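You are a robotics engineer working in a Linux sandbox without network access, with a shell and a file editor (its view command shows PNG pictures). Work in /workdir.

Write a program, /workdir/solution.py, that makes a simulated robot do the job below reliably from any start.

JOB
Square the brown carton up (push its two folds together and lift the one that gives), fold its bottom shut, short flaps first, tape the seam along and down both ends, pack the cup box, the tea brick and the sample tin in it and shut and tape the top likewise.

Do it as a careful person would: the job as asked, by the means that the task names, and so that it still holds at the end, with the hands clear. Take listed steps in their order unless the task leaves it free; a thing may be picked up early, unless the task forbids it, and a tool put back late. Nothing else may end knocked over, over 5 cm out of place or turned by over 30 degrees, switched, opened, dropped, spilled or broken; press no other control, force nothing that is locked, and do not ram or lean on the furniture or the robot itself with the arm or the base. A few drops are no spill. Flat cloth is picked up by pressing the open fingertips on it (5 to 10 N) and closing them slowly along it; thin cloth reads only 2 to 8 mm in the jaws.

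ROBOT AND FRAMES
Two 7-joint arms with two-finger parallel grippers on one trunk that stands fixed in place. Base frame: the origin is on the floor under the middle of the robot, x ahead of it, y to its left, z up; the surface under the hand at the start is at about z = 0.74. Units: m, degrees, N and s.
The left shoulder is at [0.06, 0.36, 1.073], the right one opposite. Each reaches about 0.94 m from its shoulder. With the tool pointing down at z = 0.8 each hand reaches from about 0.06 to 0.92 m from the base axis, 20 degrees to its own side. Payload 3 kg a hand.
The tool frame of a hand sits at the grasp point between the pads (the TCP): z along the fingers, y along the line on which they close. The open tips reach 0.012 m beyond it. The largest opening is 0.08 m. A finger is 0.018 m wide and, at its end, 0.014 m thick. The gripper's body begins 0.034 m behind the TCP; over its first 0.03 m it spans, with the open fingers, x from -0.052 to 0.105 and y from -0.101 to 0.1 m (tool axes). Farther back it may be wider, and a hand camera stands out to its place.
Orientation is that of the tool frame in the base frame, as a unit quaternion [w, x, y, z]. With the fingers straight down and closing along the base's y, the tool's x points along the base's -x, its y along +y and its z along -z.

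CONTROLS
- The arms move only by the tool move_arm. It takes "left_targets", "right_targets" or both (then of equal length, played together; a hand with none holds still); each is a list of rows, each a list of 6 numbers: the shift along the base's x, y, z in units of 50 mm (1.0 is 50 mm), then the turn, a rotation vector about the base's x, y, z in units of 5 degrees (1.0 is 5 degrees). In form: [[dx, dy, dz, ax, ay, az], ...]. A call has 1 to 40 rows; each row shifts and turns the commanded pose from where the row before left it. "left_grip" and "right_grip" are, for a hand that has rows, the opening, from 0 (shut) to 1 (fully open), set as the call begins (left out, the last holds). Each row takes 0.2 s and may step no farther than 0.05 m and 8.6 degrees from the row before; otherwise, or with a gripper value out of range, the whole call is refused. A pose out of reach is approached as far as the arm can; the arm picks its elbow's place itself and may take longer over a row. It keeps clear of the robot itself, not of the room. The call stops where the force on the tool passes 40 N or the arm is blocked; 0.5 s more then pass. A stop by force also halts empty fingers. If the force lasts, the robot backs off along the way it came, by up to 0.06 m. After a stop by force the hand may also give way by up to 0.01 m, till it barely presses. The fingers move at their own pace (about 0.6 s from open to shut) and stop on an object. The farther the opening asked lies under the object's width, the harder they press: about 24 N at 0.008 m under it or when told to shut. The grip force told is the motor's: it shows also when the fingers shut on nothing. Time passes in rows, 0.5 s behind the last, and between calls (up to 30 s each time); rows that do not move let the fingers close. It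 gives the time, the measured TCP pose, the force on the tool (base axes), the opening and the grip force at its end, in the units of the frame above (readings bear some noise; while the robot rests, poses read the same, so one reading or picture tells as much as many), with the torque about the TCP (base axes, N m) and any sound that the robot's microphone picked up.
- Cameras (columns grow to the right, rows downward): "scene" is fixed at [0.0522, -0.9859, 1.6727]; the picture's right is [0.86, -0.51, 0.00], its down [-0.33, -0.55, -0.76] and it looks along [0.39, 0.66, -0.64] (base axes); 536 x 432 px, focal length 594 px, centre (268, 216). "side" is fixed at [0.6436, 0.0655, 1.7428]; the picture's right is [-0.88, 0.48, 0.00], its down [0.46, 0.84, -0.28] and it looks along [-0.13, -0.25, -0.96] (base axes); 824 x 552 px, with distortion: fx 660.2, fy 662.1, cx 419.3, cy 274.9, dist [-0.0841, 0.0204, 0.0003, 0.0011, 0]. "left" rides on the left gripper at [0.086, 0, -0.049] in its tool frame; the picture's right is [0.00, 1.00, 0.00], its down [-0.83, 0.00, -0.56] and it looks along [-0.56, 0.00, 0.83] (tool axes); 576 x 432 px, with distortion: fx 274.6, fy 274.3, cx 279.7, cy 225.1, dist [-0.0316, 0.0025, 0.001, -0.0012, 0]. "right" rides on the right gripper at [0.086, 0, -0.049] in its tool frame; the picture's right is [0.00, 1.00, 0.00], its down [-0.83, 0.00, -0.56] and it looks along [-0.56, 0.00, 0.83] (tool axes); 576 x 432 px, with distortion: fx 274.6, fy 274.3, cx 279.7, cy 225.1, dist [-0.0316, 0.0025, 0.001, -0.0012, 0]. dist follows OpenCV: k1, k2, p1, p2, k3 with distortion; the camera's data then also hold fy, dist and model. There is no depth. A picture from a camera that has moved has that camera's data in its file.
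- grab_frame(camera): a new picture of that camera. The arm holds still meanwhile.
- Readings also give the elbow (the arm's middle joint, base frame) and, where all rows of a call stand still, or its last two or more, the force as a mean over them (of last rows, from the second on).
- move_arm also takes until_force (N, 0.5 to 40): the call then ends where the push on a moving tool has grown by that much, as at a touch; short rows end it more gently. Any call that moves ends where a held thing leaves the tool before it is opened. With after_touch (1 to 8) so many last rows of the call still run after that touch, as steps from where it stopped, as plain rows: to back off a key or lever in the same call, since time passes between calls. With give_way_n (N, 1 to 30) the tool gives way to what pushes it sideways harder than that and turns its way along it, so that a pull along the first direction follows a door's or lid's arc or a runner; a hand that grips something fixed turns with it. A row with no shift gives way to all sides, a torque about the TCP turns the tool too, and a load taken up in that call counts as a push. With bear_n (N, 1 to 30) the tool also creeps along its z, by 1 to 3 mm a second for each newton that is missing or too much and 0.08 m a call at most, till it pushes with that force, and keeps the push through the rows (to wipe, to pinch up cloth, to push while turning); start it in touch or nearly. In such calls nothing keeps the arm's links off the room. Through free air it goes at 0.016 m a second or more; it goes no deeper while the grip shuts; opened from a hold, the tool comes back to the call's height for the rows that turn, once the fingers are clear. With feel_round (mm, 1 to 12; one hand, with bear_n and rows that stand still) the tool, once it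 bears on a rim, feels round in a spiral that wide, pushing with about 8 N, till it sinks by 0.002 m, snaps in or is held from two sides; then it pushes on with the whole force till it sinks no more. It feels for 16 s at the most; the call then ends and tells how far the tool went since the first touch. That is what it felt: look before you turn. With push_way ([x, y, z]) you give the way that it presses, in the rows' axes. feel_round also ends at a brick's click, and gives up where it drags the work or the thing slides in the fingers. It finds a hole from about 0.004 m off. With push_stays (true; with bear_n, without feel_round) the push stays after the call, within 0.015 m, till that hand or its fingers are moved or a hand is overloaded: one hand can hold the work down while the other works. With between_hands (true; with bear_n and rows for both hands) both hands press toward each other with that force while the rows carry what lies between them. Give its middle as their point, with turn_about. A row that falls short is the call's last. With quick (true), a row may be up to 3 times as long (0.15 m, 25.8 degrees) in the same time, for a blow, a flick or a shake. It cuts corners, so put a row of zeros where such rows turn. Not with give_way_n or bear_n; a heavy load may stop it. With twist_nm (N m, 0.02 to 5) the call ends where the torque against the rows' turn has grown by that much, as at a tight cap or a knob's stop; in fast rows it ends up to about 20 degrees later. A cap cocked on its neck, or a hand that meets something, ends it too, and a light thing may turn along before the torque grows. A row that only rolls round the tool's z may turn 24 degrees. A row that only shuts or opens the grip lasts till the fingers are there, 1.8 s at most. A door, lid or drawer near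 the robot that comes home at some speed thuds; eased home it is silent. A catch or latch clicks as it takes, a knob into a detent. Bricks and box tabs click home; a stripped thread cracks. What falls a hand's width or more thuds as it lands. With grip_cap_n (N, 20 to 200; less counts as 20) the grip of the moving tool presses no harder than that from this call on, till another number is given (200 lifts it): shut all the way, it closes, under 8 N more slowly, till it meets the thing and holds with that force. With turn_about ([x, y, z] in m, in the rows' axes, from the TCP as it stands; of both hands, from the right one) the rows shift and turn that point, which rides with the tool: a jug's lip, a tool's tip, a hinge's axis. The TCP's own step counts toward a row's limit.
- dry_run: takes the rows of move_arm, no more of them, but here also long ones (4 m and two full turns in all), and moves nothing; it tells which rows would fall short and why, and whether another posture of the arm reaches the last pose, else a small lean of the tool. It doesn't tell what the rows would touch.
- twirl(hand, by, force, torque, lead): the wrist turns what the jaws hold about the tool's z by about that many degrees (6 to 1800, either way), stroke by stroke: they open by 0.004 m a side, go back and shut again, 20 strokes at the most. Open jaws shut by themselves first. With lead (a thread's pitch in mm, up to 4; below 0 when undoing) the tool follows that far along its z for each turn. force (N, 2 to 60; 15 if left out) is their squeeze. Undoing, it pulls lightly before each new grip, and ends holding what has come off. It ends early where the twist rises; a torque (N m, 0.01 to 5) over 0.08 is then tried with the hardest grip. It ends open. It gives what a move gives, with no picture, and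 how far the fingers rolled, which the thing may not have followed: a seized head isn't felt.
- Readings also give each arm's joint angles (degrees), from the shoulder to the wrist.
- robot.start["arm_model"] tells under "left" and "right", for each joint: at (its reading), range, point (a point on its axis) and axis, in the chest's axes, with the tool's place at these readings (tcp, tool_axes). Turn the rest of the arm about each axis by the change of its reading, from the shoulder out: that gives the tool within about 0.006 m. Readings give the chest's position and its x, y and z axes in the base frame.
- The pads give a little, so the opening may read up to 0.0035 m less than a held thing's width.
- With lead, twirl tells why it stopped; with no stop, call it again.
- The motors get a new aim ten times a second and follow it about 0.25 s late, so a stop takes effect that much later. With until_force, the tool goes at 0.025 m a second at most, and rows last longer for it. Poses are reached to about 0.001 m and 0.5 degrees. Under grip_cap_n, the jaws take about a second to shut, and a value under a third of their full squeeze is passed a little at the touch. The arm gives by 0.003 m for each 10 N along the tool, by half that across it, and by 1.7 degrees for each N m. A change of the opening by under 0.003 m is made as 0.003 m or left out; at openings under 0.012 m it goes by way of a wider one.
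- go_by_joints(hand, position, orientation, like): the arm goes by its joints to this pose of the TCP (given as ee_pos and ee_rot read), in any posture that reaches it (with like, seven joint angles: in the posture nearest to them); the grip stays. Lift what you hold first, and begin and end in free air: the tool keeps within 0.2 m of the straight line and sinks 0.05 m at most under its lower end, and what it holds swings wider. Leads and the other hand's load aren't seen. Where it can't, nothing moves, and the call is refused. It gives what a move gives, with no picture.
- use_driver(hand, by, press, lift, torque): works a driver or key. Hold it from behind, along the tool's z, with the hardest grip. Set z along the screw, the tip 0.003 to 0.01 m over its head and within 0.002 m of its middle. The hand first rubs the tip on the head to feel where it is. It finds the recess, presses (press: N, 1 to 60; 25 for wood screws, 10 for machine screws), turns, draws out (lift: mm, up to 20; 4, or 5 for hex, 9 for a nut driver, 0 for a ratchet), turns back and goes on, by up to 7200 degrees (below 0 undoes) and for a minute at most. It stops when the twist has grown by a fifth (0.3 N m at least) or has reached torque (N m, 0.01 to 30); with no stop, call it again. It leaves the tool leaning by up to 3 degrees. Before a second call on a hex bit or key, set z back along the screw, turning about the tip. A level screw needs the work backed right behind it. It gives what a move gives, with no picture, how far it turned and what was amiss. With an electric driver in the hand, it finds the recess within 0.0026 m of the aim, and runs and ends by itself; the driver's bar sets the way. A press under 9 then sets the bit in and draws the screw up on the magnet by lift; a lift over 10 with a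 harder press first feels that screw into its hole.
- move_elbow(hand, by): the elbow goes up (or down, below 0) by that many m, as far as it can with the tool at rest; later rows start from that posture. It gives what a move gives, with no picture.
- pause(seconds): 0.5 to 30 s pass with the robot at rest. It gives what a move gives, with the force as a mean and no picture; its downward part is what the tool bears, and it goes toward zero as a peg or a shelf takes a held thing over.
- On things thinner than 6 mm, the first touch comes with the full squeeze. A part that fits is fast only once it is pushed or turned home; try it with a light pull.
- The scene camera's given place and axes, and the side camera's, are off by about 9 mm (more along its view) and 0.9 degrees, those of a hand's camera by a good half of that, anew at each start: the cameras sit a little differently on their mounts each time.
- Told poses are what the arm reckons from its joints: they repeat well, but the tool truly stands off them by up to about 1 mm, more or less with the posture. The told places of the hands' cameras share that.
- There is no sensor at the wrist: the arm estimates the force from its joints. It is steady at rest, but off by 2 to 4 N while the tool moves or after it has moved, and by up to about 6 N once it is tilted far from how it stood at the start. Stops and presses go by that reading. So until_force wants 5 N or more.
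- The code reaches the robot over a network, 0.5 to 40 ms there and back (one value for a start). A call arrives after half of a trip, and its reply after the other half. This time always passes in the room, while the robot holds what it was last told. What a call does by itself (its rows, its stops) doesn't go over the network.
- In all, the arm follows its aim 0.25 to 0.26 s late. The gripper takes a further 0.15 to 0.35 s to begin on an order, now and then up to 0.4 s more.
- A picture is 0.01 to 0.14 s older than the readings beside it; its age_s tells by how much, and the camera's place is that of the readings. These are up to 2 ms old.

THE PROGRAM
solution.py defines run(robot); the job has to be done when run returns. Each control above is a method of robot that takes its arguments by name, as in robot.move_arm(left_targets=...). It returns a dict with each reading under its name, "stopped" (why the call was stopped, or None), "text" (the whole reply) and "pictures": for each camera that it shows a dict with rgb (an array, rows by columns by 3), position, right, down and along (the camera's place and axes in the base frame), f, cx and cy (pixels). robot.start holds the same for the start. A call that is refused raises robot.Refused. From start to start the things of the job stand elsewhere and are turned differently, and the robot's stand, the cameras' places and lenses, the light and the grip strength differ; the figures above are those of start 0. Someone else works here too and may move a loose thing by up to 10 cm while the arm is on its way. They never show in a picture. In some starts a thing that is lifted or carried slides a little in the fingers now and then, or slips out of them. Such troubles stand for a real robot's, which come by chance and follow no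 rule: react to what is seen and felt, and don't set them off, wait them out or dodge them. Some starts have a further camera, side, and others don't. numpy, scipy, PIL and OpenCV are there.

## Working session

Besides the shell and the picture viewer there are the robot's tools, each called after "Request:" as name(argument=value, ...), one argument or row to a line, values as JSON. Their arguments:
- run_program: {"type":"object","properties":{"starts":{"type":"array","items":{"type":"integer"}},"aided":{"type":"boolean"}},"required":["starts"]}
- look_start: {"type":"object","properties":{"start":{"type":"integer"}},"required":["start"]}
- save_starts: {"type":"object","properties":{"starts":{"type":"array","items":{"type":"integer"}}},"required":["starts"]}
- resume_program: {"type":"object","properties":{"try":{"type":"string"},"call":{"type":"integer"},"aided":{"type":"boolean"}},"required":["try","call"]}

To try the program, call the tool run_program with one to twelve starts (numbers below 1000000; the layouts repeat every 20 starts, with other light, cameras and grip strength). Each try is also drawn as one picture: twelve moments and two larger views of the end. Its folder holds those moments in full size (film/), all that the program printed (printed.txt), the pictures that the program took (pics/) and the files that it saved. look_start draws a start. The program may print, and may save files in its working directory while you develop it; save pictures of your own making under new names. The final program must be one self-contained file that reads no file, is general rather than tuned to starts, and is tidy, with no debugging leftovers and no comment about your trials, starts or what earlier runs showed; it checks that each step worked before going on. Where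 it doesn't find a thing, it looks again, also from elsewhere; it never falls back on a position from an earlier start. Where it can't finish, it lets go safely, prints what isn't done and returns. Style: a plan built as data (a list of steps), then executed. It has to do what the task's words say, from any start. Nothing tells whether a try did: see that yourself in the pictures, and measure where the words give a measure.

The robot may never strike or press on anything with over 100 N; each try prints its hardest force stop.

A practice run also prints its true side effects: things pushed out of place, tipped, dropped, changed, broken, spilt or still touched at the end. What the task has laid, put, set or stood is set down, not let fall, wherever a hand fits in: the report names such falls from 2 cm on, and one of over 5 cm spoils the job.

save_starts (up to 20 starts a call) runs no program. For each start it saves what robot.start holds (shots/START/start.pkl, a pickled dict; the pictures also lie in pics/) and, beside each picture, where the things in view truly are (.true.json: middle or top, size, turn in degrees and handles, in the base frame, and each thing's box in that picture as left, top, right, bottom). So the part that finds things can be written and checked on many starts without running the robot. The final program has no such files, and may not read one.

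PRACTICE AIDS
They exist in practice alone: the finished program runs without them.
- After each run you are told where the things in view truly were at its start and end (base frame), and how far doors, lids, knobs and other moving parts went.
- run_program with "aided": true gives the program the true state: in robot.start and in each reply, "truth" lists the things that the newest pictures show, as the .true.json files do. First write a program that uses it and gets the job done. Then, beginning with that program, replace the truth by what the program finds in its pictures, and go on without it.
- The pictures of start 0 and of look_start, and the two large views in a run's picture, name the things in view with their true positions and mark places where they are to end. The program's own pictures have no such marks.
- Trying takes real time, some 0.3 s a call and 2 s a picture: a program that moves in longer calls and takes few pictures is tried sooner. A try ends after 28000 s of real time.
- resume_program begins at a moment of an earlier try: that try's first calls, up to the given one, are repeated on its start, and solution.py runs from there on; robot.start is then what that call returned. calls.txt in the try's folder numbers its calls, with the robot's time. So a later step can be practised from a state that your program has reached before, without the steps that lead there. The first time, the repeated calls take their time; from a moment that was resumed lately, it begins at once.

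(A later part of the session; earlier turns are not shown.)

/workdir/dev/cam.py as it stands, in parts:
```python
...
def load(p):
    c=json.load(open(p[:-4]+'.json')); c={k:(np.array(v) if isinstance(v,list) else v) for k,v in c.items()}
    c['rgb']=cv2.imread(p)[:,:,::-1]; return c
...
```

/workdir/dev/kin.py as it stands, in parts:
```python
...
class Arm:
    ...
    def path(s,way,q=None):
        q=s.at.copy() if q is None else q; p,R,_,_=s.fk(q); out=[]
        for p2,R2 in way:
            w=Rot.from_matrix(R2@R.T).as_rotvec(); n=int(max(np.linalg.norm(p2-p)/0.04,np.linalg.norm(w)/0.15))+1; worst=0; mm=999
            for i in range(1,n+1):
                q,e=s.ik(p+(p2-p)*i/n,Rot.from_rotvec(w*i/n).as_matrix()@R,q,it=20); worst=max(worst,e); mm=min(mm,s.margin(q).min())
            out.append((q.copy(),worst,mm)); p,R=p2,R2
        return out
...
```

```bash
cd /workdir; for f in e6 e7 e8 e16 e17 e18 e19 e20 e29; do echo "------ $f"; cat dev/$f.py; done; cat dev/cam.py tile.py
```

```text
------ e6
def run(robot):
    b=Bot(robot)
    c=b.truth['brown carton']; C=A(*c['centre']); yw=np.radians(c['yaw']); u=A(np.cos(yw),np.sin(yw),0); z=A(0,0,1); v=np.cross(z,u)
    T=0.74; C[2]=T
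    P=lambda a,h,s=0: C+u*a+z*h+v*s
    def pr(t):
        print(t,*[f"{h[0]} u{np.dot(b.pos(h)-C,u):.4f} z{b.pos(h)[2]-T:.4f} Fu{np.dot(b.F(h),u):.1f} Fz{b.F(h)[2]:.1f}" for h in('left','right')],ang(b))
    lean=lambda a: frame(-z*np.cos(np.radians(a))+u*np.sin(np.radians(a)),x=u)
    RL=frame(-z+u*0.105,x=-u); RR=lean(0)
    b.move(left=[(P(-0.118,0.12),RL)],right=[(P(0.265,0.12),RR)],lg=0.6,rg=0.6)
    b.snap('side')
    b.go('left',P(-0.112,0.018)); b.go('right',P(0.258,0.02))
    b.go('left',P(-0.112,0.0),until_force=6,step=0.002)
    o=b.go('right',P(0.22,0.02),until_force=8,step=0.003)
    def step(du,dz,dl=0,n=1,da=0,**kw):
        w=list(-v*da/5/n)
        o=b.upd(robot.move_arm(right_targets=[list((u*du+z*dz)/0.05/n)+w]*n,left_targets=[list((u*dl)/0.05/n)+[0,0,0]]*n,**kw)); pr('%.1f %.1f'%(du*1e3,dz*1e3)); return o
    step(-0.012,0,0.012,3)
    th0=2; a0_=0
    tip=lambda al: lean(al)@A(-0.009,0,0.004)
    for th,rel,al in [(8,0.0,0),(15,0.005,0),(25,0.004,0),(35,0.002,10),(45,0.001,25),(55,0,35),(62,0,40),(68,0,40)]:
        a,a0=np.radians(th),np.radians(th0); th0=th
        d=tip(a0_)-tip(al)
        o=step(0.14*(np.cos(a)-np.cos(a0))+rel+d@u,0.14*(np.sin(a)-np.sin(a0))-(0.008 if th==25 else 0)+d[2],-rel,3,da=al-a0_); a0_=al
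        if o['stopped']: break
    b.snap('left','l1'); b.snap('scene','s1'); b.show()
------ e7
def run(robot):
    b=Bot(robot); b.snap('side')
    C=A(0.501,0.008,0.74); yw=np.radians(-93); u=A(np.cos(yw),np.sin(yw),0); z=A(0,0,1); v=np.cross(z,u); T=0.74
    P=lambda a,h,s=0: C+u*a+z*h+v*s
    def pr(t):
        print(t,*[f"{h[0]} u{np.dot(b.pos(h)-C,u):.4f} z{b.pos(h)[2]-T:.4f} Fu{np.dot(b.F(h),u):.1f} Fz{b.F(h)[2]:.1f}" for h in('left','right')],ang(b),b.last['stopped'])
    def step(du,dz,dl=None,n=3,**kw):
        if dl is not None: kw['left_targets']=[list((u*dl)/0.05/n)+[0,0,0]]*n
        o=b.upd(robot.move_arm(right_targets=[list((u*du+z*dz)/0.05/n)+[0,0,0]]*n,**kw)); pr('%.1f %.1f'%(du*1e3,dz*1e3)); return o
    step(0,0,-0.008)
    step(-0.012,0.003,-0.008)
    step(-0.012,0.000,-0.008)
    step(-0.012,0.000,-0.008)
    step(-0.012,0.000,-0.008)
    b.snap('scene','s1')
    step(0,0,-0.03)
    b.go('left',b.pos('left')+A(0,0.08,0.2))
    b.snap('side')
    for i in range(9):
        step(-0.012,0,n=4,bear_n=15,push_way=[0,0,-1])
    b.snap('scene','s2')
    for i in range(5):
        step(0.015,0.008)
    b.go('right',b.pos('right')+A(0,-0.02,0.05)); pr('end')
    b.snap('scene','s3')
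------ e8
def run(robot):
    b=Bot(robot)
    yw=-93; u=A(cos(yw),sin(yw),0); v=np.cross(Z,u)
    C=A(0.499,-0.0155,0.8135)
    d=unit(Z*cos(12)-v*sin(12)); lam=45
    def pose(sg,gap,a=0,c=C):
        n=u*sg; R=frame(-(n*sin(lam)+d*cos(lam)),x=n); Q=rot(-u,a)
        return c+Q@(n*(0.1035+0.014+gap)+Z*0.04-v*0.015),Q@R
    up=lambda pr,h:(pr[0]+Z*h,pr[1])
    b.move(left=[up(pose(-1,0.03,30),0.12)],right=[up(pose(1,0.03,30),0.12)],lg=0.5,rg=0.5); b.show("up",q=True)
    b.move(left=[pose(-1,0.02)],right=[pose(1,0.02)]); b.snap('side','a0'); b.show('pre',q=True)
    b.move(left=[pose(-1,-0.004)],right=[pose(1,-0.004)],step=0.005); b.show('clamp')
    cen=lambda a,m: A(C[0]-0.03*a/90,C[1],T+0.1255*sin(a)+0.0735*cos(a)+m)
    b.move(left=[pose(-1,-0.004,a,cen(a,0.012)) for a in range(0,91,6)],right=[pose(1,-0.004,a,cen(a,0.012)) for a in range(0,91,6)]); b.show('rolled',q=True)
    b.snap('scene','a1')
    b.move(left=[pose(-1,-0.004,90,cen(90,-0.001))],right=[pose(1,-0.004,90,cen(90,-0.001))],step=0.004); b.show('down')
    b.move(left=[pose(-1,0.03,90,cen(90,0))],right=[pose(1,0.03,90,cen(90,0))],step=0.01); b.show('free')
    b.move(left=[(A(0.47,0.22,1.1),DOWN)],right=[(A(0.47,-0.25,1.1),DOWN)])
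    b.snap('side','a2'); b.snap('scene','a3'); b.show('end')
    for k,t in b.truth.items():
        if 'carton' in k: print(k[13:],{a:v for a,v in t.items() if a in('centre','pivot','top')})
------ e16
def run(robot):
    b=Bot(robot)
    c=b.truth['brown carton']; C=A(*c['centre']); yw=c['yaw']; u=A(cos(yw),sin(yw),0); C[2]=T
    b.go('right',A(0.5,-0.3,1.0),DOWN); b.snap('side'); b.snap('right')
    R=frame(-Z,x=u); p=C+u*0.1
    b.go('right',p+Z*0.06,R,g=1); b.go('right',p+Z*0.028); b.go('right',p+Z*0.01,until_force=6,step=0.002); b.show('touch',hands=['right'])
    b.by('right',-Z*0.002); b.show('press',hands=['right'])
    b.by('right',A(-0.03,-0.03,0),step=0.01); b.show('drag',hands=['right'])
    b.go('right',None,Rz(15)@R,ang=3); b.show('twist15',hands=['right'])
    b.go('right',None,R,ang=3); b.show('back',hands=['right'])
    b.by('right',-Z*0.004); b.show('press',hands=['right'])
    b.go('right',None,Rz(15)@R,ang=3); b.show('twist15',hands=['right'])
    b.go('right',None,R,ang=3); b.show('back',hands=['right'])
    b.by('right',Z*0.05)
    c=b.truth['brown carton']; C=A(*c['centre']); yw=c['yaw']; u=A(cos(yw),sin(yw),0); C[2]=T
    pl=C-u*0.07; pr=C+u*0.2; RL=frame(-Z,x=-u); RR=frame(-Z,x=u)
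    b.go('right',pr+Z*0.06,RR); b.go('left',pl+Z*0.2,RL,g=1); b.move(left=[(pl+Z*0.028,RL)],right=[(pr+Z*0.028,RR)])
    b.go('left',pl,until_force=6,step=0.002); b.go('right',pr,until_force=6,step=0.002); b.show('touch')
    pl=b.cmd['left'][0]-Z*0.002; pr=b.cmd['right'][0]-Z*0.002; m=(pl+pr)/2
    for a0,a1 in((0,0),(0,20),(20,-15)):
        b.move(left=[(m+Rz(a)@(pl-m),Rz(a)@RL) for a in np.linspace(a0,a1,8)],right=[(m+Rz(a)@(pr-m),Rz(a)@RR) for a in np.linspace(a0,a1,8)]); b.show('two %d'%a1)
    b.move(left=[(b.pos('left')+Z*0.05,None)],right=[(b.pos('right')+Z*0.05,None)]); b.show('up')
------ e17
def run(robot):
    b=Bot(robot)
    b.by('left',A(0.02,0.08,0.1)); b.jgo('left',A(0.45,0.3,1.15),frame(-Z,x=Y)); b.show('l',q=True)
    p=A(0.526,-0.3735,0.769); R=Rz(-1)@DOWN
    b.go('right',A(0.4,-0.3,1.15)); b.go('right',p+Z*0.3,R); b.go('right',p+Z*0.02); b.go('right',p-Z*0.005,until_force=5,step=0.002); b.show('set')
    b.go('right',g=0.6); b.wait(0.6); b.by('right',Z*0.25); b.jgo('right',A(0.45,-0.3,1.15),frame(-Z,x=-Y))
    c,u=boxpose(b); b.show('gun',q=True)
    if u[0]<0: u=-u
    w=np.cross(Z,u)
    roll(b,c,w,0.0735,0.092,0.104,(-0.005,0.048),-1)
    b.snap('side','a0'); b.snap('scene','a1'); b.show('r2')
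    roll(b,c,w,0.0735,0.104,0.092,(-0.012,0.035),-1)
    b.snap('side','a2'); b.snap('scene','a3'); b.show('r3')
    for k,t in b.truth.items():
        if 'carton' in k: print(k[13:],{a:v for a,v in t.items() if a in('centre','pivot','top')})
------ e18
def run(robot):
    b=Bot(robot); c,u=boxpose(b)
    if u[0]<0: u=-u
    w=np.cross(Z,u); yw=np.degrees(np.arctan2(u[1],u[0]))
    splay(b,c,w,0.853)
    b.jgo('right',A(0.4,-0.3,1.1),frame(-Z,x=-Y)); b.jgo('left',A(0.4,0.45,1.15),frame(-Z,x=Y))
    c,u=boxpose(b)
    if u[0]<0: u=-u
    w=np.cross(Z,u); yw=np.degrees(np.arctan2(u[1],u[0])); P=lambda a,z: A(c[0],c[1],z)+u*a
    def drop(name,wd):
        b.go('left',g=(wd+0.008)/0.08); b.wait(0.7); print(b.last.get('heard'),tr(b,name))
    wd=pick(b,'sample tin',150); R=Rz(yw+180)@DOWN
    b.go('left',P(-0.027,1.0),R); b.go('left',P(-0.027,0.87)); b.go('left',P(-0.046,0.86),step=0.01); b.show('mid',hands=['left']); b.go('left',P(-0.046,0.82),step=0.01); b.show('low',hands=['left']); print(tr(b,'sample tin')); b.snap('side','a0')
    drop('sample tin',wd); b.go('left',P(-0.04,1.05))
    wd=pick(b,'cup box',0); R=Rz(yw)@DOWN
    b.go('left',P(0.034,1.0),R); b.go('left',P(0.034,0.87)); b.go('left',P(0.034,0.82),step=0.01); b.show('low',hands=['left']); print(tr(b,'cup box'))
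    drop('cup box',wd); b.go('left',P(0.034,1.05))
    wd=pick(b,'tea brick',0)
    b.go('left',P(0,1.0),Rz(yw+40)@DOWN); b.go('left',P(0,0.865)); b.go('left',None,Rz(yw+90)@DOWN,ang=4); b.show('tw',hands=['left'])
    b.go('left',P(0,0.824),step=0.01); b.show('low',hands=['left']); print(tr(b,'tea brick')); b.snap('side','a1')
    drop('tea brick',wd); b.go('left',P(0,1.05)); b.jgo('left',A(0.4,0.35,1.15),frame(-Z,x=Y)); b.snap('side','a2'); b.snap('scene','a3'); b.show('end')
------ e19
def run(robot):
    b=Bot(robot); c,u=boxpose(b)
    if u[0]<0: u=-u
    w=np.cross(Z,u); yw=np.degrees(np.arctan2(u[1],u[0])); P=lambda a,z: A(c[0],c[1],z)+u*a
    def drop(name,wd):
        b.go('left',g=(wd+0.008)/0.08); b.wait(0.7); print(b.last.get('heard'),tr(b,name))
    wd=b.last['left_grip_width']; print(wd); b.snap('left')
    b.go('left',P(0,1.0),Rz(yw+40)@DOWN); b.go('left',P(0,0.865)); b.go('left',None,Rz(yw+90)@DOWN,ang=4); b.show('tw',hands=['left'])
    b.go('left',P(0,0.824),step=0.01); b.show('low',hands=['left']); print(tr(b,'tea brick')); b.snap('side','a1')
    drop('tea brick',wd); b.go('left',P(0,1.05)); b.jgo('left',A(0.4,0.35,1.15),frame(-Z,x=Y)); b.snap('side','a2'); b.show('end')
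    c,u=boxpose(b)
    if u[0]<0: u=-u
    w=np.cross(Z,u)
    top_short(b,c,u,0.849); top_long(b,c,w,0.853); b.snap('side','a3')
------ e20
def run(robot):
    b=Bot(robot); c,u=boxpose(b)
    if u[0]<0: u=-u
    w=np.cross(Z,u)
    top_short(b,c,u,0.849); top_long(b,c,w,0.853); b.snap('side','a3')
------ e29
import pickle
def run(robot):
    b=Bot(robot); D=[]
    def snap(h,label):
        o=robot.grab_frame(camera=h); pic=dict(o['pictures'][h]); pic['rgb']=cv2.imencode('.png',pic['rgb'])[1]
        for t in o.get('truth') or []: b.truth[t['name']]=t
        D.append(dict(label=label,hand=h,pic=pic,pos=b.pos(h),R=b.R(h),q=b.q(h),grip=b.last[h+'_grip_width'],truth=o.get('truth')))
    V=[((0.33,0.42,1.25),(0.52,0.38),(1,0)),((0.32,0.24,1.20),(0.55,0.15),(1,0)),((0.50,0.48,1.20),(0.55,0.22),(0,-1)),((0.64,0.36,1.22),(0.52,0.25),(-1,-1))]
    for c,t,d in V:
        P={}
        for h,sg in(('left',1),('right',-1)):
            m=A(1,sg,1); P[h]=[cam_pose(A(*c)*m,A(*t,T)*m,A(*d,0)*m)]
        b.move(**P)
        for h in HANDS: snap(h,'survey')
    def go(h,p,R):
        try: b.jgo(h,p,R); return True
        except robot.Refused as e: print('refused',h,p)
    b.move(left=[(A(0.45,0.4,1.15),frame(-Z,x=Y))],right=[(A(0.45,-0.4,1.15),frame(-Z,x=-Y))])
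    for n in('cup box','tea brick','sample tin'):
        t=b.truth[n]; yw=(t['yaw']+45+90)%180-135
        if go('left',A(*t['centre'][:2],t['foot_top_z'][1]+0.11),Rz(yw)@DOWN):
            snap('left',n); b.by('left',-Z*0.07); snap('left',n+' low'); b.by('left',Z*0.15)
    go('left',A(0.45,0.4,1.15),frame(-Z,x=Y))
    g=b.truth['red tape gun']; Rg=Rz(g['yaw']); p=A(*g['centre'])-Rg@A(0.0455,0.0165,0)
    if go('right',p+Z*0.17,Rg@rot(Y,15)@DOWN): snap('right','gun'); b.by('right',-Z*0.11); snap('right','gun low'); b.by('right',Z*0.2)
    c=b.truth['brown carton']; u=A(cos(c['yaw']),sin(c['yaw']),0); p=A(*c['centre'])+u*0.07
    if go('right',p+Z*0.24,frame(-Z,x=A(-1,-1,0))): snap('right','flat'); b.by('right',-Z*0.18); snap('right','flat low')
    pickle.dump(D,open('D.pkl','wb'))
    first={}
    for d in D:
        for t in d['truth']:
            if t['name'] in('cup box','tea brick','sample tin','red tape gun','brown carton'):
                f=first.setdefault(t['name'],t)
                if np.linalg.norm(A(*f['centre'])-t['centre'])>0.004: print('MOVED',t['name'],d['label'],A(*t['centre'])-f['centre'],t['yaw']-f['yaw']); first[t['name']]=t
    b.move(left=[(A(0.4,0.6,1.2),frame(A(0,0.6,-0.3),x=-Z))],right=[(A(0.4,-0.45,1.2),None)]) if False else None
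import numpy as np, cv2, json
def load(p):
    c=json.load(open(p[:-4]+'.json')); c={k:(np.array(v) if isinstance(v,list) else v) for k,v in c.items()}
    c['rgb']=cv2.imread(p)[:,:,::-1]; return c
def project(c,P):
    P=np.asarray(P,float)-c['position']; Z=P@c['along']; x=P@c['right']/Z; y=P@c['down']/Z
    if 'dist' in c:
        k1,k2,p1,p2,k3=c['dist']; r2=x*x+y*y; g=1+k1*r2+k2*r2**2+k3*r2**3
        x,y=x*g+2*p1*x*y+p2*(r2+2*x*x),y*g+p1*(r2+2*y*y)+2*p2*x*y
    return np.stack([c['f']*x+c['cx'],c.get('fy',c['f'])*y+c['cy']],-1)
def ortho(c,x0,x1,y0,y1,z,res):
    xs=np.arange(x0,x1,res); ys=np.arange(y1,y0,-res)
    X,Y=np.meshgrid(xs,ys); uv=project(c,np.stack([X,Y,X*0+z],-1)).astype(np.float32)
    return cv2.remap(np.ascontiguousarray(c['rgb']),uv[...,0],uv[...,1],cv2.INTER_CUBIC)
import sys,cv2,numpy as np,os,glob
# tile.py run cols scale names...
d=sys.argv[1]
if not os.path.isdir(d): d=sorted(glob.glob('/workdir/runs/'+('*' if d=='-' else d+'*')))[-1]
cols=int(sys.argv[2]); sc=float(sys.argv[3]); ims=[]
names=[]
for n in sys.argv[4:]:
    names+=sorted(glob.glob(f'{d}/{n}.png'))
for n in names:
    im=cv2.imread(n); im=cv2.resize(im,(int(576*sc),int(432*sc)),interpolation=cv2.INTER_CUBIC if sc>1 else cv2.INTER_AREA)
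    if os.environ.get("FLIP"): im=im[::-1,::-1].copy()
    cv2.putText(im,os.path.basename(n)[:-4],(3,16),0,0.55,(0,255,255),2); ims.append(im)
while len(ims)%cols: ims.append(ims[0]*0)
cv2.imwrite('/workdir/tmp/t.png',np.vstack([np.hstack(ims[i:i+cols]) for i in range(0,len(ims),cols)])); print(d,len(names))
```

```bash
cd /workdir; ls runs | tr '\n' ' '; ls runs/046_start33 runs/046_start33/pics; python3 -c "
import pickle
D=pickle.load(open('runs/046_start34/D.pkl','rb'))
for d in D: print(d['label'],d['hand'],d['pos'].round(3),len(d['truth']))
print({k:v for k,v in D[0]['pic'].items() if k!='rgb'})
seen=set()
for d in D:
  for t in d['truth']:
    if t['name'] not in seen: seen.add(t['name']); print(t)
"
```

```text
002_start0 003_start0 004_start15 005_start15 006_start15 007_start15 008_start15 009_start15 010_start15 011_start15 012_start15 013_start8 014_start8 015_start15 016_start15 017_start15 018_start15 019_start15 020_start15 021_start15 022_start15 023_start15 024_start15 025_start15 026_start15 027_start15 028_start15 029_start15 030_start15 031_start15 032_start15 033_start15 034_start15 035_start15 036_start15 037_start15 038_start15 039_start15 040_start15 041_start15 042_start15 043_start15 044_start20 044_start21 045_start22 045_start23 045_start24 045_start25 045_start26 045_start27 045_start28 045_start29 045_start30 046_start31 046_start32 046_start33 046_start34 046_start35 046_start36 046_start37 046_start38 046_start39 runs/046_start33:
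calls.txt
film
film.png
pics
printed.txt
solution.py

runs/046_start33/pics:
000_left.json
000_left.png
000_right.json
000_right.png
000_scene.json
000_scene.png
000_side.json
000_side.png
002_left.json
002_left.png
003_right.json
003_right.png
005_left.json
005_left.png
006_right.json
006_right.png
009_left.json
009_left.png
010_right.json
010_right.png
012_left.json
012_left.png
013_right.json
013_right.png
017_left.json
017_left.png
019_left.json
019_left.png
023_left.json
023_left.png
025_left.json
025_left.png
028_left.json
028_left.png
030_left.json
030_left.png
survey left [0.402 0.414 1.182] 8
survey right [ 0.401 -0.415  1.182] 8
survey left [0.398 0.227 1.14 ] 13
survey right [ 0.397 -0.228  1.141] 13
survey left [0.506 0.399 1.144] 16
survey right [ 0.506 -0.398  1.145] 16
survey left [0.59  0.311 1.15 ] 16
survey right [ 0.589 -0.312  1.152] 16
cup box left [0.435 0.171 0.894] 16
cup box low left [0.435 0.172 0.825] 16
tea brick left [0.55  0.175 0.876] 16
tea brick low left [0.549 0.175 0.806] 16
sample tin left [0.643 0.28  0.894] 16
sample tin low left [0.643 0.28  0.824] 16
gun right [ 0.559 -0.436  0.938] 16
gun low right [ 0.559 -0.436  0.83 ] 16
flat right [ 0.542 -0.108  0.982] 16
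flat low right [ 0.542 -0.11   0.802] 16
{'position': array([0.3294, 0.419 , 1.25  ]), 'right': array([ 0.0019,  0.997 , -0.0768]), 'down': array([0.9369, 0.0251, 0.3486]), 'along': array([ 0.3495, -0.0725, -0.9341]), 'f': 274.6, 'cx': 279.7, 'cy': 225.1, 'fy': 274.3, 'dist': array([-0.0316,  0.0025,  0.001 , -0.0012,  0.    ]), 'model': 'radial', 'age_s': 0.037}
{'name': 'cup box', 'centre': [0.435, 0.171, 0.762], 'size': [0.1, 0.054, 0.044], 'yaw': -105.0, 'tilt': 0, 'foot_top_z': [0.74, 0.784]}
{'name': 'brown carton inside', 'top': [0.573, -0.029, 0.813], 'size': [0.188, 0.128], 'yaw': -146.0}
{'name': 'tea brick', 'centre': [0.55, 0.175, 0.753], 'size': [0.09, 0.052, 0.026], 'yaw': -93.0, 'tilt': 0, 'foot_top_z': [0.74, 0.766]}
{'name': 'sample tin', 'centre': [0.643, 0.28, 0.762], 'size': [0.055, 0.055, 0.044], 'yaw': 3.0, 'tilt': 0, 'foot_top_z': [0.74, 0.784]}
{'name': 'celadon cup', 'centre': [0.42, 0.46, 0.755], 'size': [0.051, 0.051, 0.029], 'yaw': 90.0, 'tilt': 0, 'foot_top_z': [0.74, 0.769]}
{'name': 'clay lid rest', 'centre': [0.42, 0.375, 0.753], 'size': [0.034, 0.034, 0.026], 'yaw': 90.0, 'tilt': 0, 'foot_top_z': [0.74, 0.766]}
{'name': 'brown carton right wall', 'centre': [0.459, -0.165, 0.744], 'moves': 'turns', 'axis': [-0.56, 0.83, 0.0], 'pivot': [0.518, -0.126, 0.743], 'now': 2.0, 'shut_open': [90.0, 0.0]}
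{'name': 'brown carton back wall', 'centre': [0.485, -0.148, 0.751], 'moves': 'turns', 'axis': [-0.56, 0.83, 0.0], 'pivot': [0.402, -0.204, 0.749], 'now': 178.0, 'shut_open': [90.0, 0.0]}
{'name': 'brown carton right top flap', 'centre': [0.508, -0.238, 0.744], 'handles': [[0.523, -0.26, 0.744]], 'moves': 'turns', 'axis': [-0.83, -0.56, 0.03], 'pivot': [0.488, -0.208, 0.744], 'now': -0.0, 'shut_open': [90.0, 0.0]}
{'name': 'brown carton back top flap', 'centre': [0.535, -0.224, 0.751], 'handles': [[0.551, -0.247, 0.751]], 'moves': 'turns', 'axis': [0.83, 0.56, 0.0], 'pivot': [0.516, -0.194, 0.751], 'now': 0.0, 'shut_open': [90.0, 0.0]}
{'name': 'brown carton right bottom flap', 'centre': [0.411, -0.092, 0.744], 'handles': [[0.414, -0.057, 0.743]], 'moves': 'turns', 'axis': [0.83, 0.56, -0.03], 'pivot': [0.431, -0.122, 0.744], 'now': -0.0, 'shut_open': [90.0, 0.0]}
{'name': 'brown carton back bottom flap', 'centre': [0.434, -0.072, 0.751], 'handles': [[0.392, -0.067, 0.751]], 'moves': 'turns', 'axis': [-0.83, -0.56, 0.0], 'pivot': [0.454, -0.102, 0.751], 'now': 0.0, 'shut_open': [90.0, 0.0]}
{'name': 'small caddy', 'centre': [0.573, 0.365, 0.765], 'size': [0.055, 0.055, 0.05], 'yaw': 90.0, 'tilt': 0, 'foot_top_z': [0.74, 0.79]}
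{'name': 'brown carton', 'centre': [0.601, -0.07, 0.742], 'size': [0.2, 0.111, 0.004], 'yaw': -146.0, 'tilt': 0, 'foot_top_z': [0.74, 0.743]}
{'name': 'red tape gun', 'centre': [0.601, -0.411, 0.769], 'size': [0.307, 0.125, 0.058], 'yaw': 10.0, 'tilt': 0, 'foot_top_z': [0.74, 0.798], 'handles': [[0.512, -0.445, 0.769]]}
{'name': 'caddy stopper', 'centre': [0.573, 0.44, 0.751], 'size': [0.041, 0.041, 0.022], 'yaw': 90.0, 'tilt': 0, 'foot_top_z': [0.74, 0.762]}
{'name': 'celadon pitcher', 'centre': [0.655, 0.49, 0.766], 'size': [0.058, 0.058, 0.052], 'yaw': -90.0, 'tilt': 0, 'foot_top_z': [0.74, 0.792]}
{'name': 'celadon strainer', 'centre': [0.655, 0.395, 0.752], 'size': [0.059, 0.059, 0.024], 'yaw': 90.0, 'tilt': 0, 'foot_top_z': [0.74, 0.764]}
{'name': 'bamboo scoop', 'centre': [0.723, 0.44, 0.747], 'size': [0.11, 0.03, 0.015], 'yaw': -90.0, 'tilt': 0, 'foot_top_z': [0.74, 0.755]}
{'name': 'brown carton front bottom flap', 'centre': [0.55, 0.006, 0.742], 'handles': [[0.562, 0.046, 0.742]], 'moves': 'turns', 'axis': [0.83, 0.56, 0.0], 'pivot': [0.57, -0.024, 0.742], 'now': 0.0, 'shut_open': [90.0, 0.0]}
{'name': 'brown carton left bottom flap', 'centre': [0.577, 0.019, 0.748], 'handles': [[0.544, 0.029, 0.749]], 'moves': 'turns', 'axis': [-0.83, -0.56, 0.03], 'pivot': [0.597, -0.011, 0.748], 'now': 0.0, 'shut_open': [90.0, 0.0]}
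{'name': 'brown carton left wall', 'centre': [0.626, -0.054, 0.748], 'moves': 'turns', 'axis': [-0.56, 0.83, 0.0], 'pivot': [0.568, -0.093, 0.749], 'now': 2.0, 'shut_open': [90.0, 0.0]}
{'name': 'leaflet', 'centre': [0.904, 0.33, 0.873], 'size': [0.42, 0.193, 0.265], 'yaw': -90.0, 'tilt': 0, 'foot_top_z': [0.74, 1.005]}
{'name': 'low tasting cup', 'centre': [0.53, -0.66, 0.754], 'size': [0.048, 0.048, 0.028], 'yaw': 90.0, 'tilt': 0, 'foot_top_z': [0.74, 0.768]}
{'name': 'brown carton front top flap', 'centre': [0.652, -0.146, 0.742], 'handles': [[0.667, -0.169, 0.742]], 'moves': 'turns', 'axis': [-0.83, -0.56, 0.0], 'pivot': [0.632, -0.117, 0.742], 'now': 0.0, 'shut_open': [90.0, 0.0]}
{'name': 'brown carton left top flap', 'centre': [0.675, -0.126, 0.748], 'handles': [[0.69, -0.149, 0.748]], 'moves': 'turns', 'axis': [0.83, 0.56, -0.03], 'pivot': [0.655, -0.097, 0.748], 'now': 0.0, 'shut_open': [90.0, 0.0]}
{'name': 'guest tray', 'centre': [0.72, -0.77, 0.749], 'size': [0.244, 0.264, 0.018], 'yaw': -90.0, 'tilt': 0, 'foot_top_z': [0.74, 0.758]}
{'name': 'tall aroma cup', 'centre': [0.53, -0.81, 0.765], 'size': [0.036, 0.036, 0.05], 'yaw': 90.0, 'tilt': 0, 'foot_top_z': [0.74, 0.79]}
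```

```bash
cd /workdir; python3 tile.py runs/046_start33 4 0.8 pics/00[2-9]_left pics/01[23]_left pics/00[2-9]_right pics/01[23]_right pics/000_scene pics/000_side pics/000_left pics/000_right; cp tmp/t.png tmp/t33.png; ls shots/13/ shots/13/pics; python3 -c "
import json,glob
for f in glob.glob('shots/13/pics/*.true.json'):
    d=json.load(open(f)); 
    d=d if isinstance(d,list) else d.get('things',d)
    print(f,[ (t['name'],t.get('centre')) for t in d if 'gun' in t['name'] or t['name']=='brown carton'])
"
```

```text
runs/046_start33 11
shots/13/:
pics
start.pkl

shots/13/pics:
000_left.json
000_left.png
000_left.true.json
000_right.json
000_right.png
000_right.true.json
000_scene.json
000_scene.png
000_scene.true.json
000_side.json
000_side.png
000_side.true.json
shots/13/pics/000_side.true.json [('brown carton', [0.484, -0.242, 0.742])]
shots/13/pics/000_scene.true.json [('brown carton', [0.484, -0.242, 0.742])]
shots/13/pics/000_right.true.json [('brown carton', [0.484, -0.242, 0.742])]
shots/13/pics/000_left.true.json [('brown carton', [0.484, -0.242, 0.742])]
```

View /workdir/tmp/t33.png

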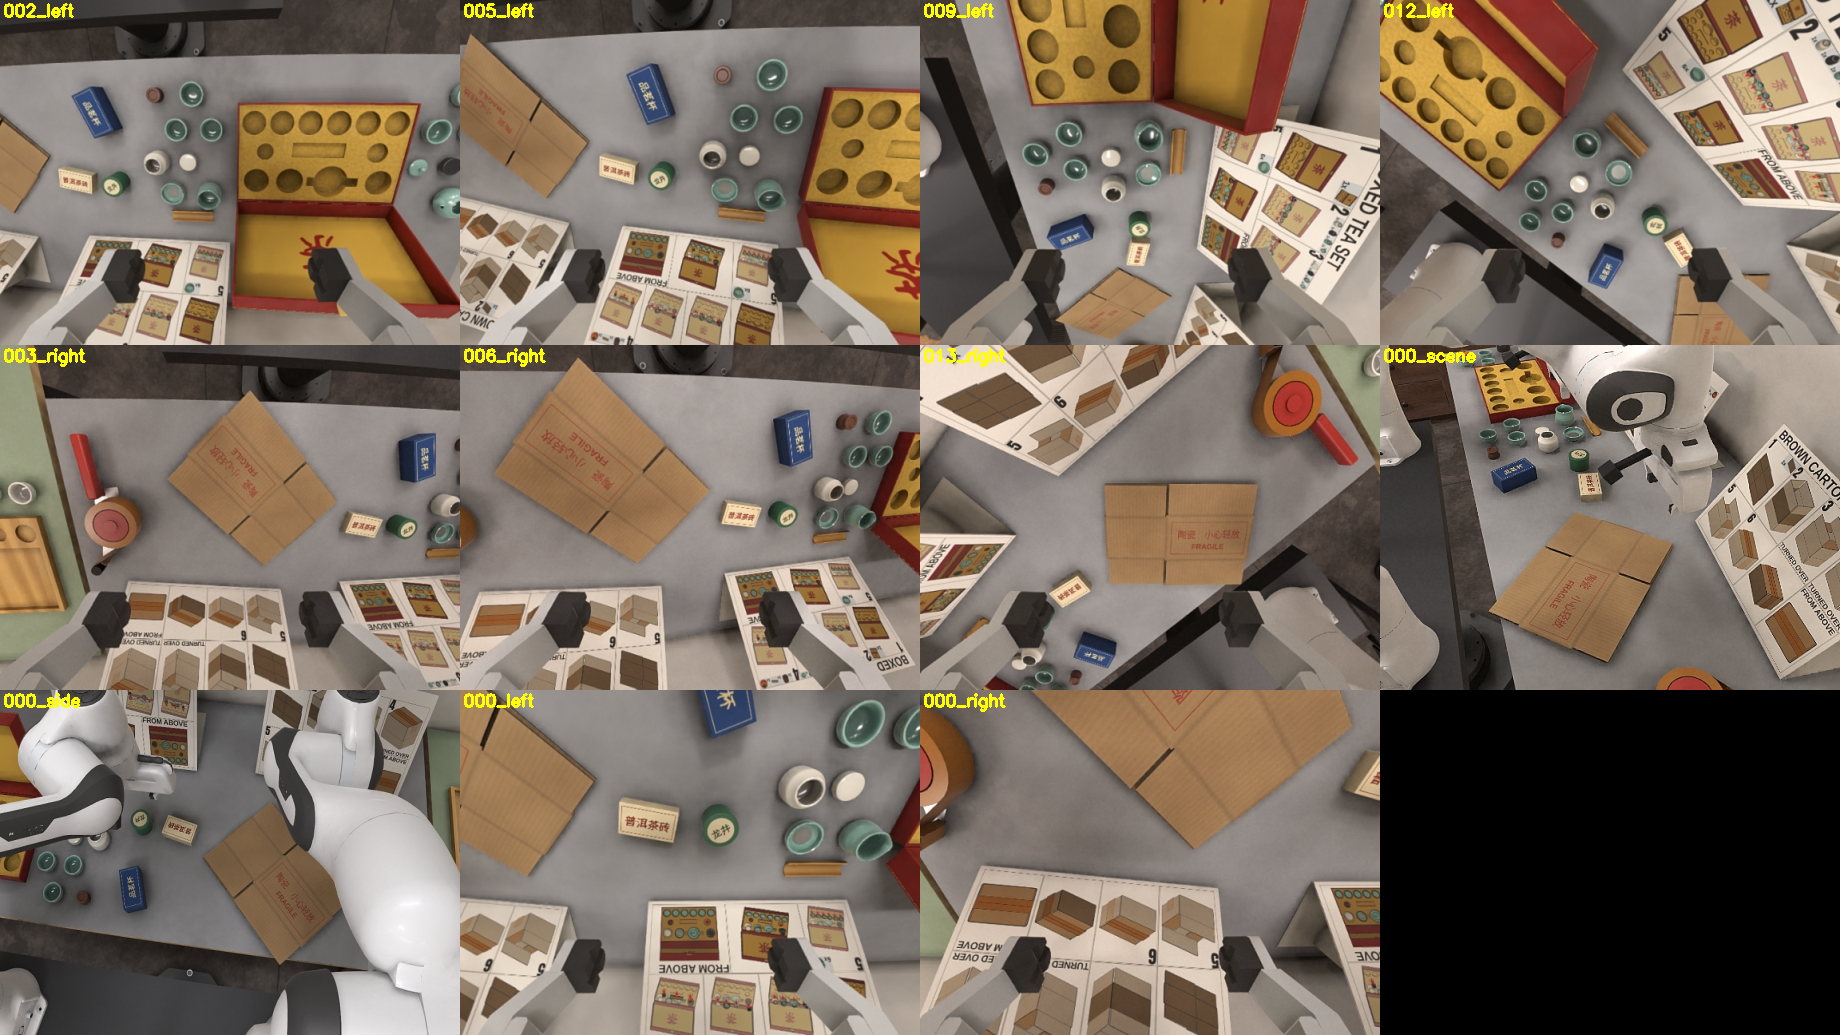

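```bash
cd /workdir; cat runs/046_start33/printed.txt | tail -20; python3 -c "
import json,glob
for f in glob.glob('shots/13/pics/*.true.json'):
    d=json.load(open(f)); 
    d=d if isinstance(d,list) else d.get('things',d)
    print(f,[ t['name'] for t in d if 'carton' not in t['name']])
"; cat runs/046_start33/calls.txt | head -40 | cut -c1-150
```

```text
Traceback (most recent call last):
  File "solution.py", line 308, in run
    g=b.truth['red tape gun']; Rg=Rz(g['yaw']); p=A(*g['centre'])-Rg@A(0.0455,0.0165,0)
      ~~~~~~~^^^^^^^^^^^^^^^^
KeyError: 'red tape gun'
shots/13/pics/000_side.true.json ['cup box', 'tea brick', 'sample tin', 'small caddy', 'celadon strainer', 'leaflet', 'caddy stopper', 'bamboo scoop', 'celadon cup']
shots/13/pics/000_scene.true.json ['cup box', 'tea brick', 'sample tin', 'small caddy', 'celadon strainer', 'leaflet', 'caddy stopper', 'bamboo scoop', 'celadon cup']
shots/13/pics/000_right.true.json ['cup box', 'tea brick', 'sample tin', 'small caddy', 'celadon strainer', 'leaflet', 'caddy stopper', 'bamboo scoop', 'celadon cup']
shots/13/pics/000_left.true.json ['cup box', 'tea brick', 'sample tin', 'small caddy', 'celadon strainer', 'leaflet', 'caddy stopper', 'bamboo scoop', 'celadon cup']
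1 2.9 s move_arm
2 2.9 s grab_frame
3 2.9 s grab_frame
4 4.5 s move_arm
5 4.5 s grab_frame
6 4.5 s grab_frame
7 8.0 s move_arm
8 8.0 s grab_frame
9 8.0 s grab_frame
10 10.0 s move_arm
11 10.1 s grab_frame
12 10.1 s grab_frame
13 12.2 s move_arm
14 16.2 s go_by_joints
15 16.2 s grab_frame
16 17.2 s move_arm
17 17.2 s grab_frame
18 18.6 s move_arm
19 22.3 s go_by_joints
20 22.3 s grab_frame
21 23.2 s move_arm
22 23.2 s grab_frame
23 24.6 s move_arm
24 26.1 s go_by_joints
25 26.1 s grab_frame
26 27.0 s move_arm
27 27.0 s grab_frame
28 28.3 s move_arm
29 30.6 s go_by_joints
```

```bash
cd /workdir; mkdir -p src
cat > dev/ds.py <<'E'
import pickle,glob,cv2,numpy as np,json,os
def load(s):
    f=glob.glob('/workdir/runs/04[456]_start%d/D.pkl'%s)
    if not f:
        d='/workdir/runs/046_start33/pics/'; D=[]
        for n in '002_left 003_right 005_left 006_right 009_left 010_right 012_left 013_right'.split():
            c=json.load(open(d+n+'.json')); c={k:(np.array(v) if isinstance(v,list) else v) for k,v in c.items()}
            c['rgb']=cv2.imread(d+n+'.png')[:,:,::-1].copy()
            D.append(dict(label='survey',hand=n[4:],pic=c,grip=0.08,truth=json.load(open('/workdir/shots/13/pics/000_left.true.json'))))
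        return D
    D=pickle.load(open(f[0],'rb'))
    for d in D: d['pic']['rgb']=cv2.imdecode(d['pic']['rgb'],1)
    return D
def truth(d): return {t['name']:t for t in d['truth']}
E
python3 -c "
import sys; sys.path.insert(0,'dev')
from ds import *
ims=[]
for s in range(20,40):
    D=load(s); ims.append(cv2.resize(D[3]['pic']['rgb'][:,:,::-1],None,fx=0.66,fy=0.66,interpolation=cv2.INTER_AREA))
    print(s,D[3]['pic']['f'],D[3]['pic']['dist'][:2],D[3]['pic']['rgb'].shape, end=' | ')
cv2.imwrite('tmp/t.png',np.vstack([np.hstack(ims[i:i+5]) for i in range(0,20,5)]))
"; ls runs/046_start33/pics/010*
```

```text
20 274.6 [-0.0316  0.0025] (432, 576, 3) | 21 274.6 [-0.0316  0.0025] (432, 576, 3) | 22 274.6 [-0.0316  0.0025] (432, 576, 3) | 23 274.6 [-0.0316  0.0025] (432, 576, 3) | 24 274.6 [-0.0316  0.0025] (432, 576, 3) | 25 274.6 [-0.0316  0.0025] (432, 576, 3) | 26 274.6 [-0.0316  0.0025] (432, 576, 3) | 27 274.6 [-0.0316  0.0025] (432, 576, 3) | 28 274.6 [-0.0316  0.0025] (432, 576, 3) | 29 274.6 [-0.0316  0.0025] (432, 576, 3) | 30 274.6 [-0.0316  0.0025] (432, 576, 3) | 31 274.6 [-0.0316  0.0025] (432, 576, 3) | 32 274.6 [-0.0316  0.0025] (432, 576, 3) | 33 274.6 [-0.0316  0.0025] (432, 576, 3) | 34 274.6 [-0.0316  0.0025] (432, 576, 3) | 35 274.6 [-0.0316  0.0025] (432, 576, 3) | 36 274.6 [-0.0316  0.0025] (432, 576, 3) | 37 274.6 [-0.0316  0.0025] (432, 576, 3) | 38 274.6 [-0.0316  0.0025] (432, 576, 3) | 39 274.6 [-0.0316  0.0025] (432, 576, 3) | runs/046_start33/pics/010_right.json
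runs/046_start33/pics/010_right.png
```

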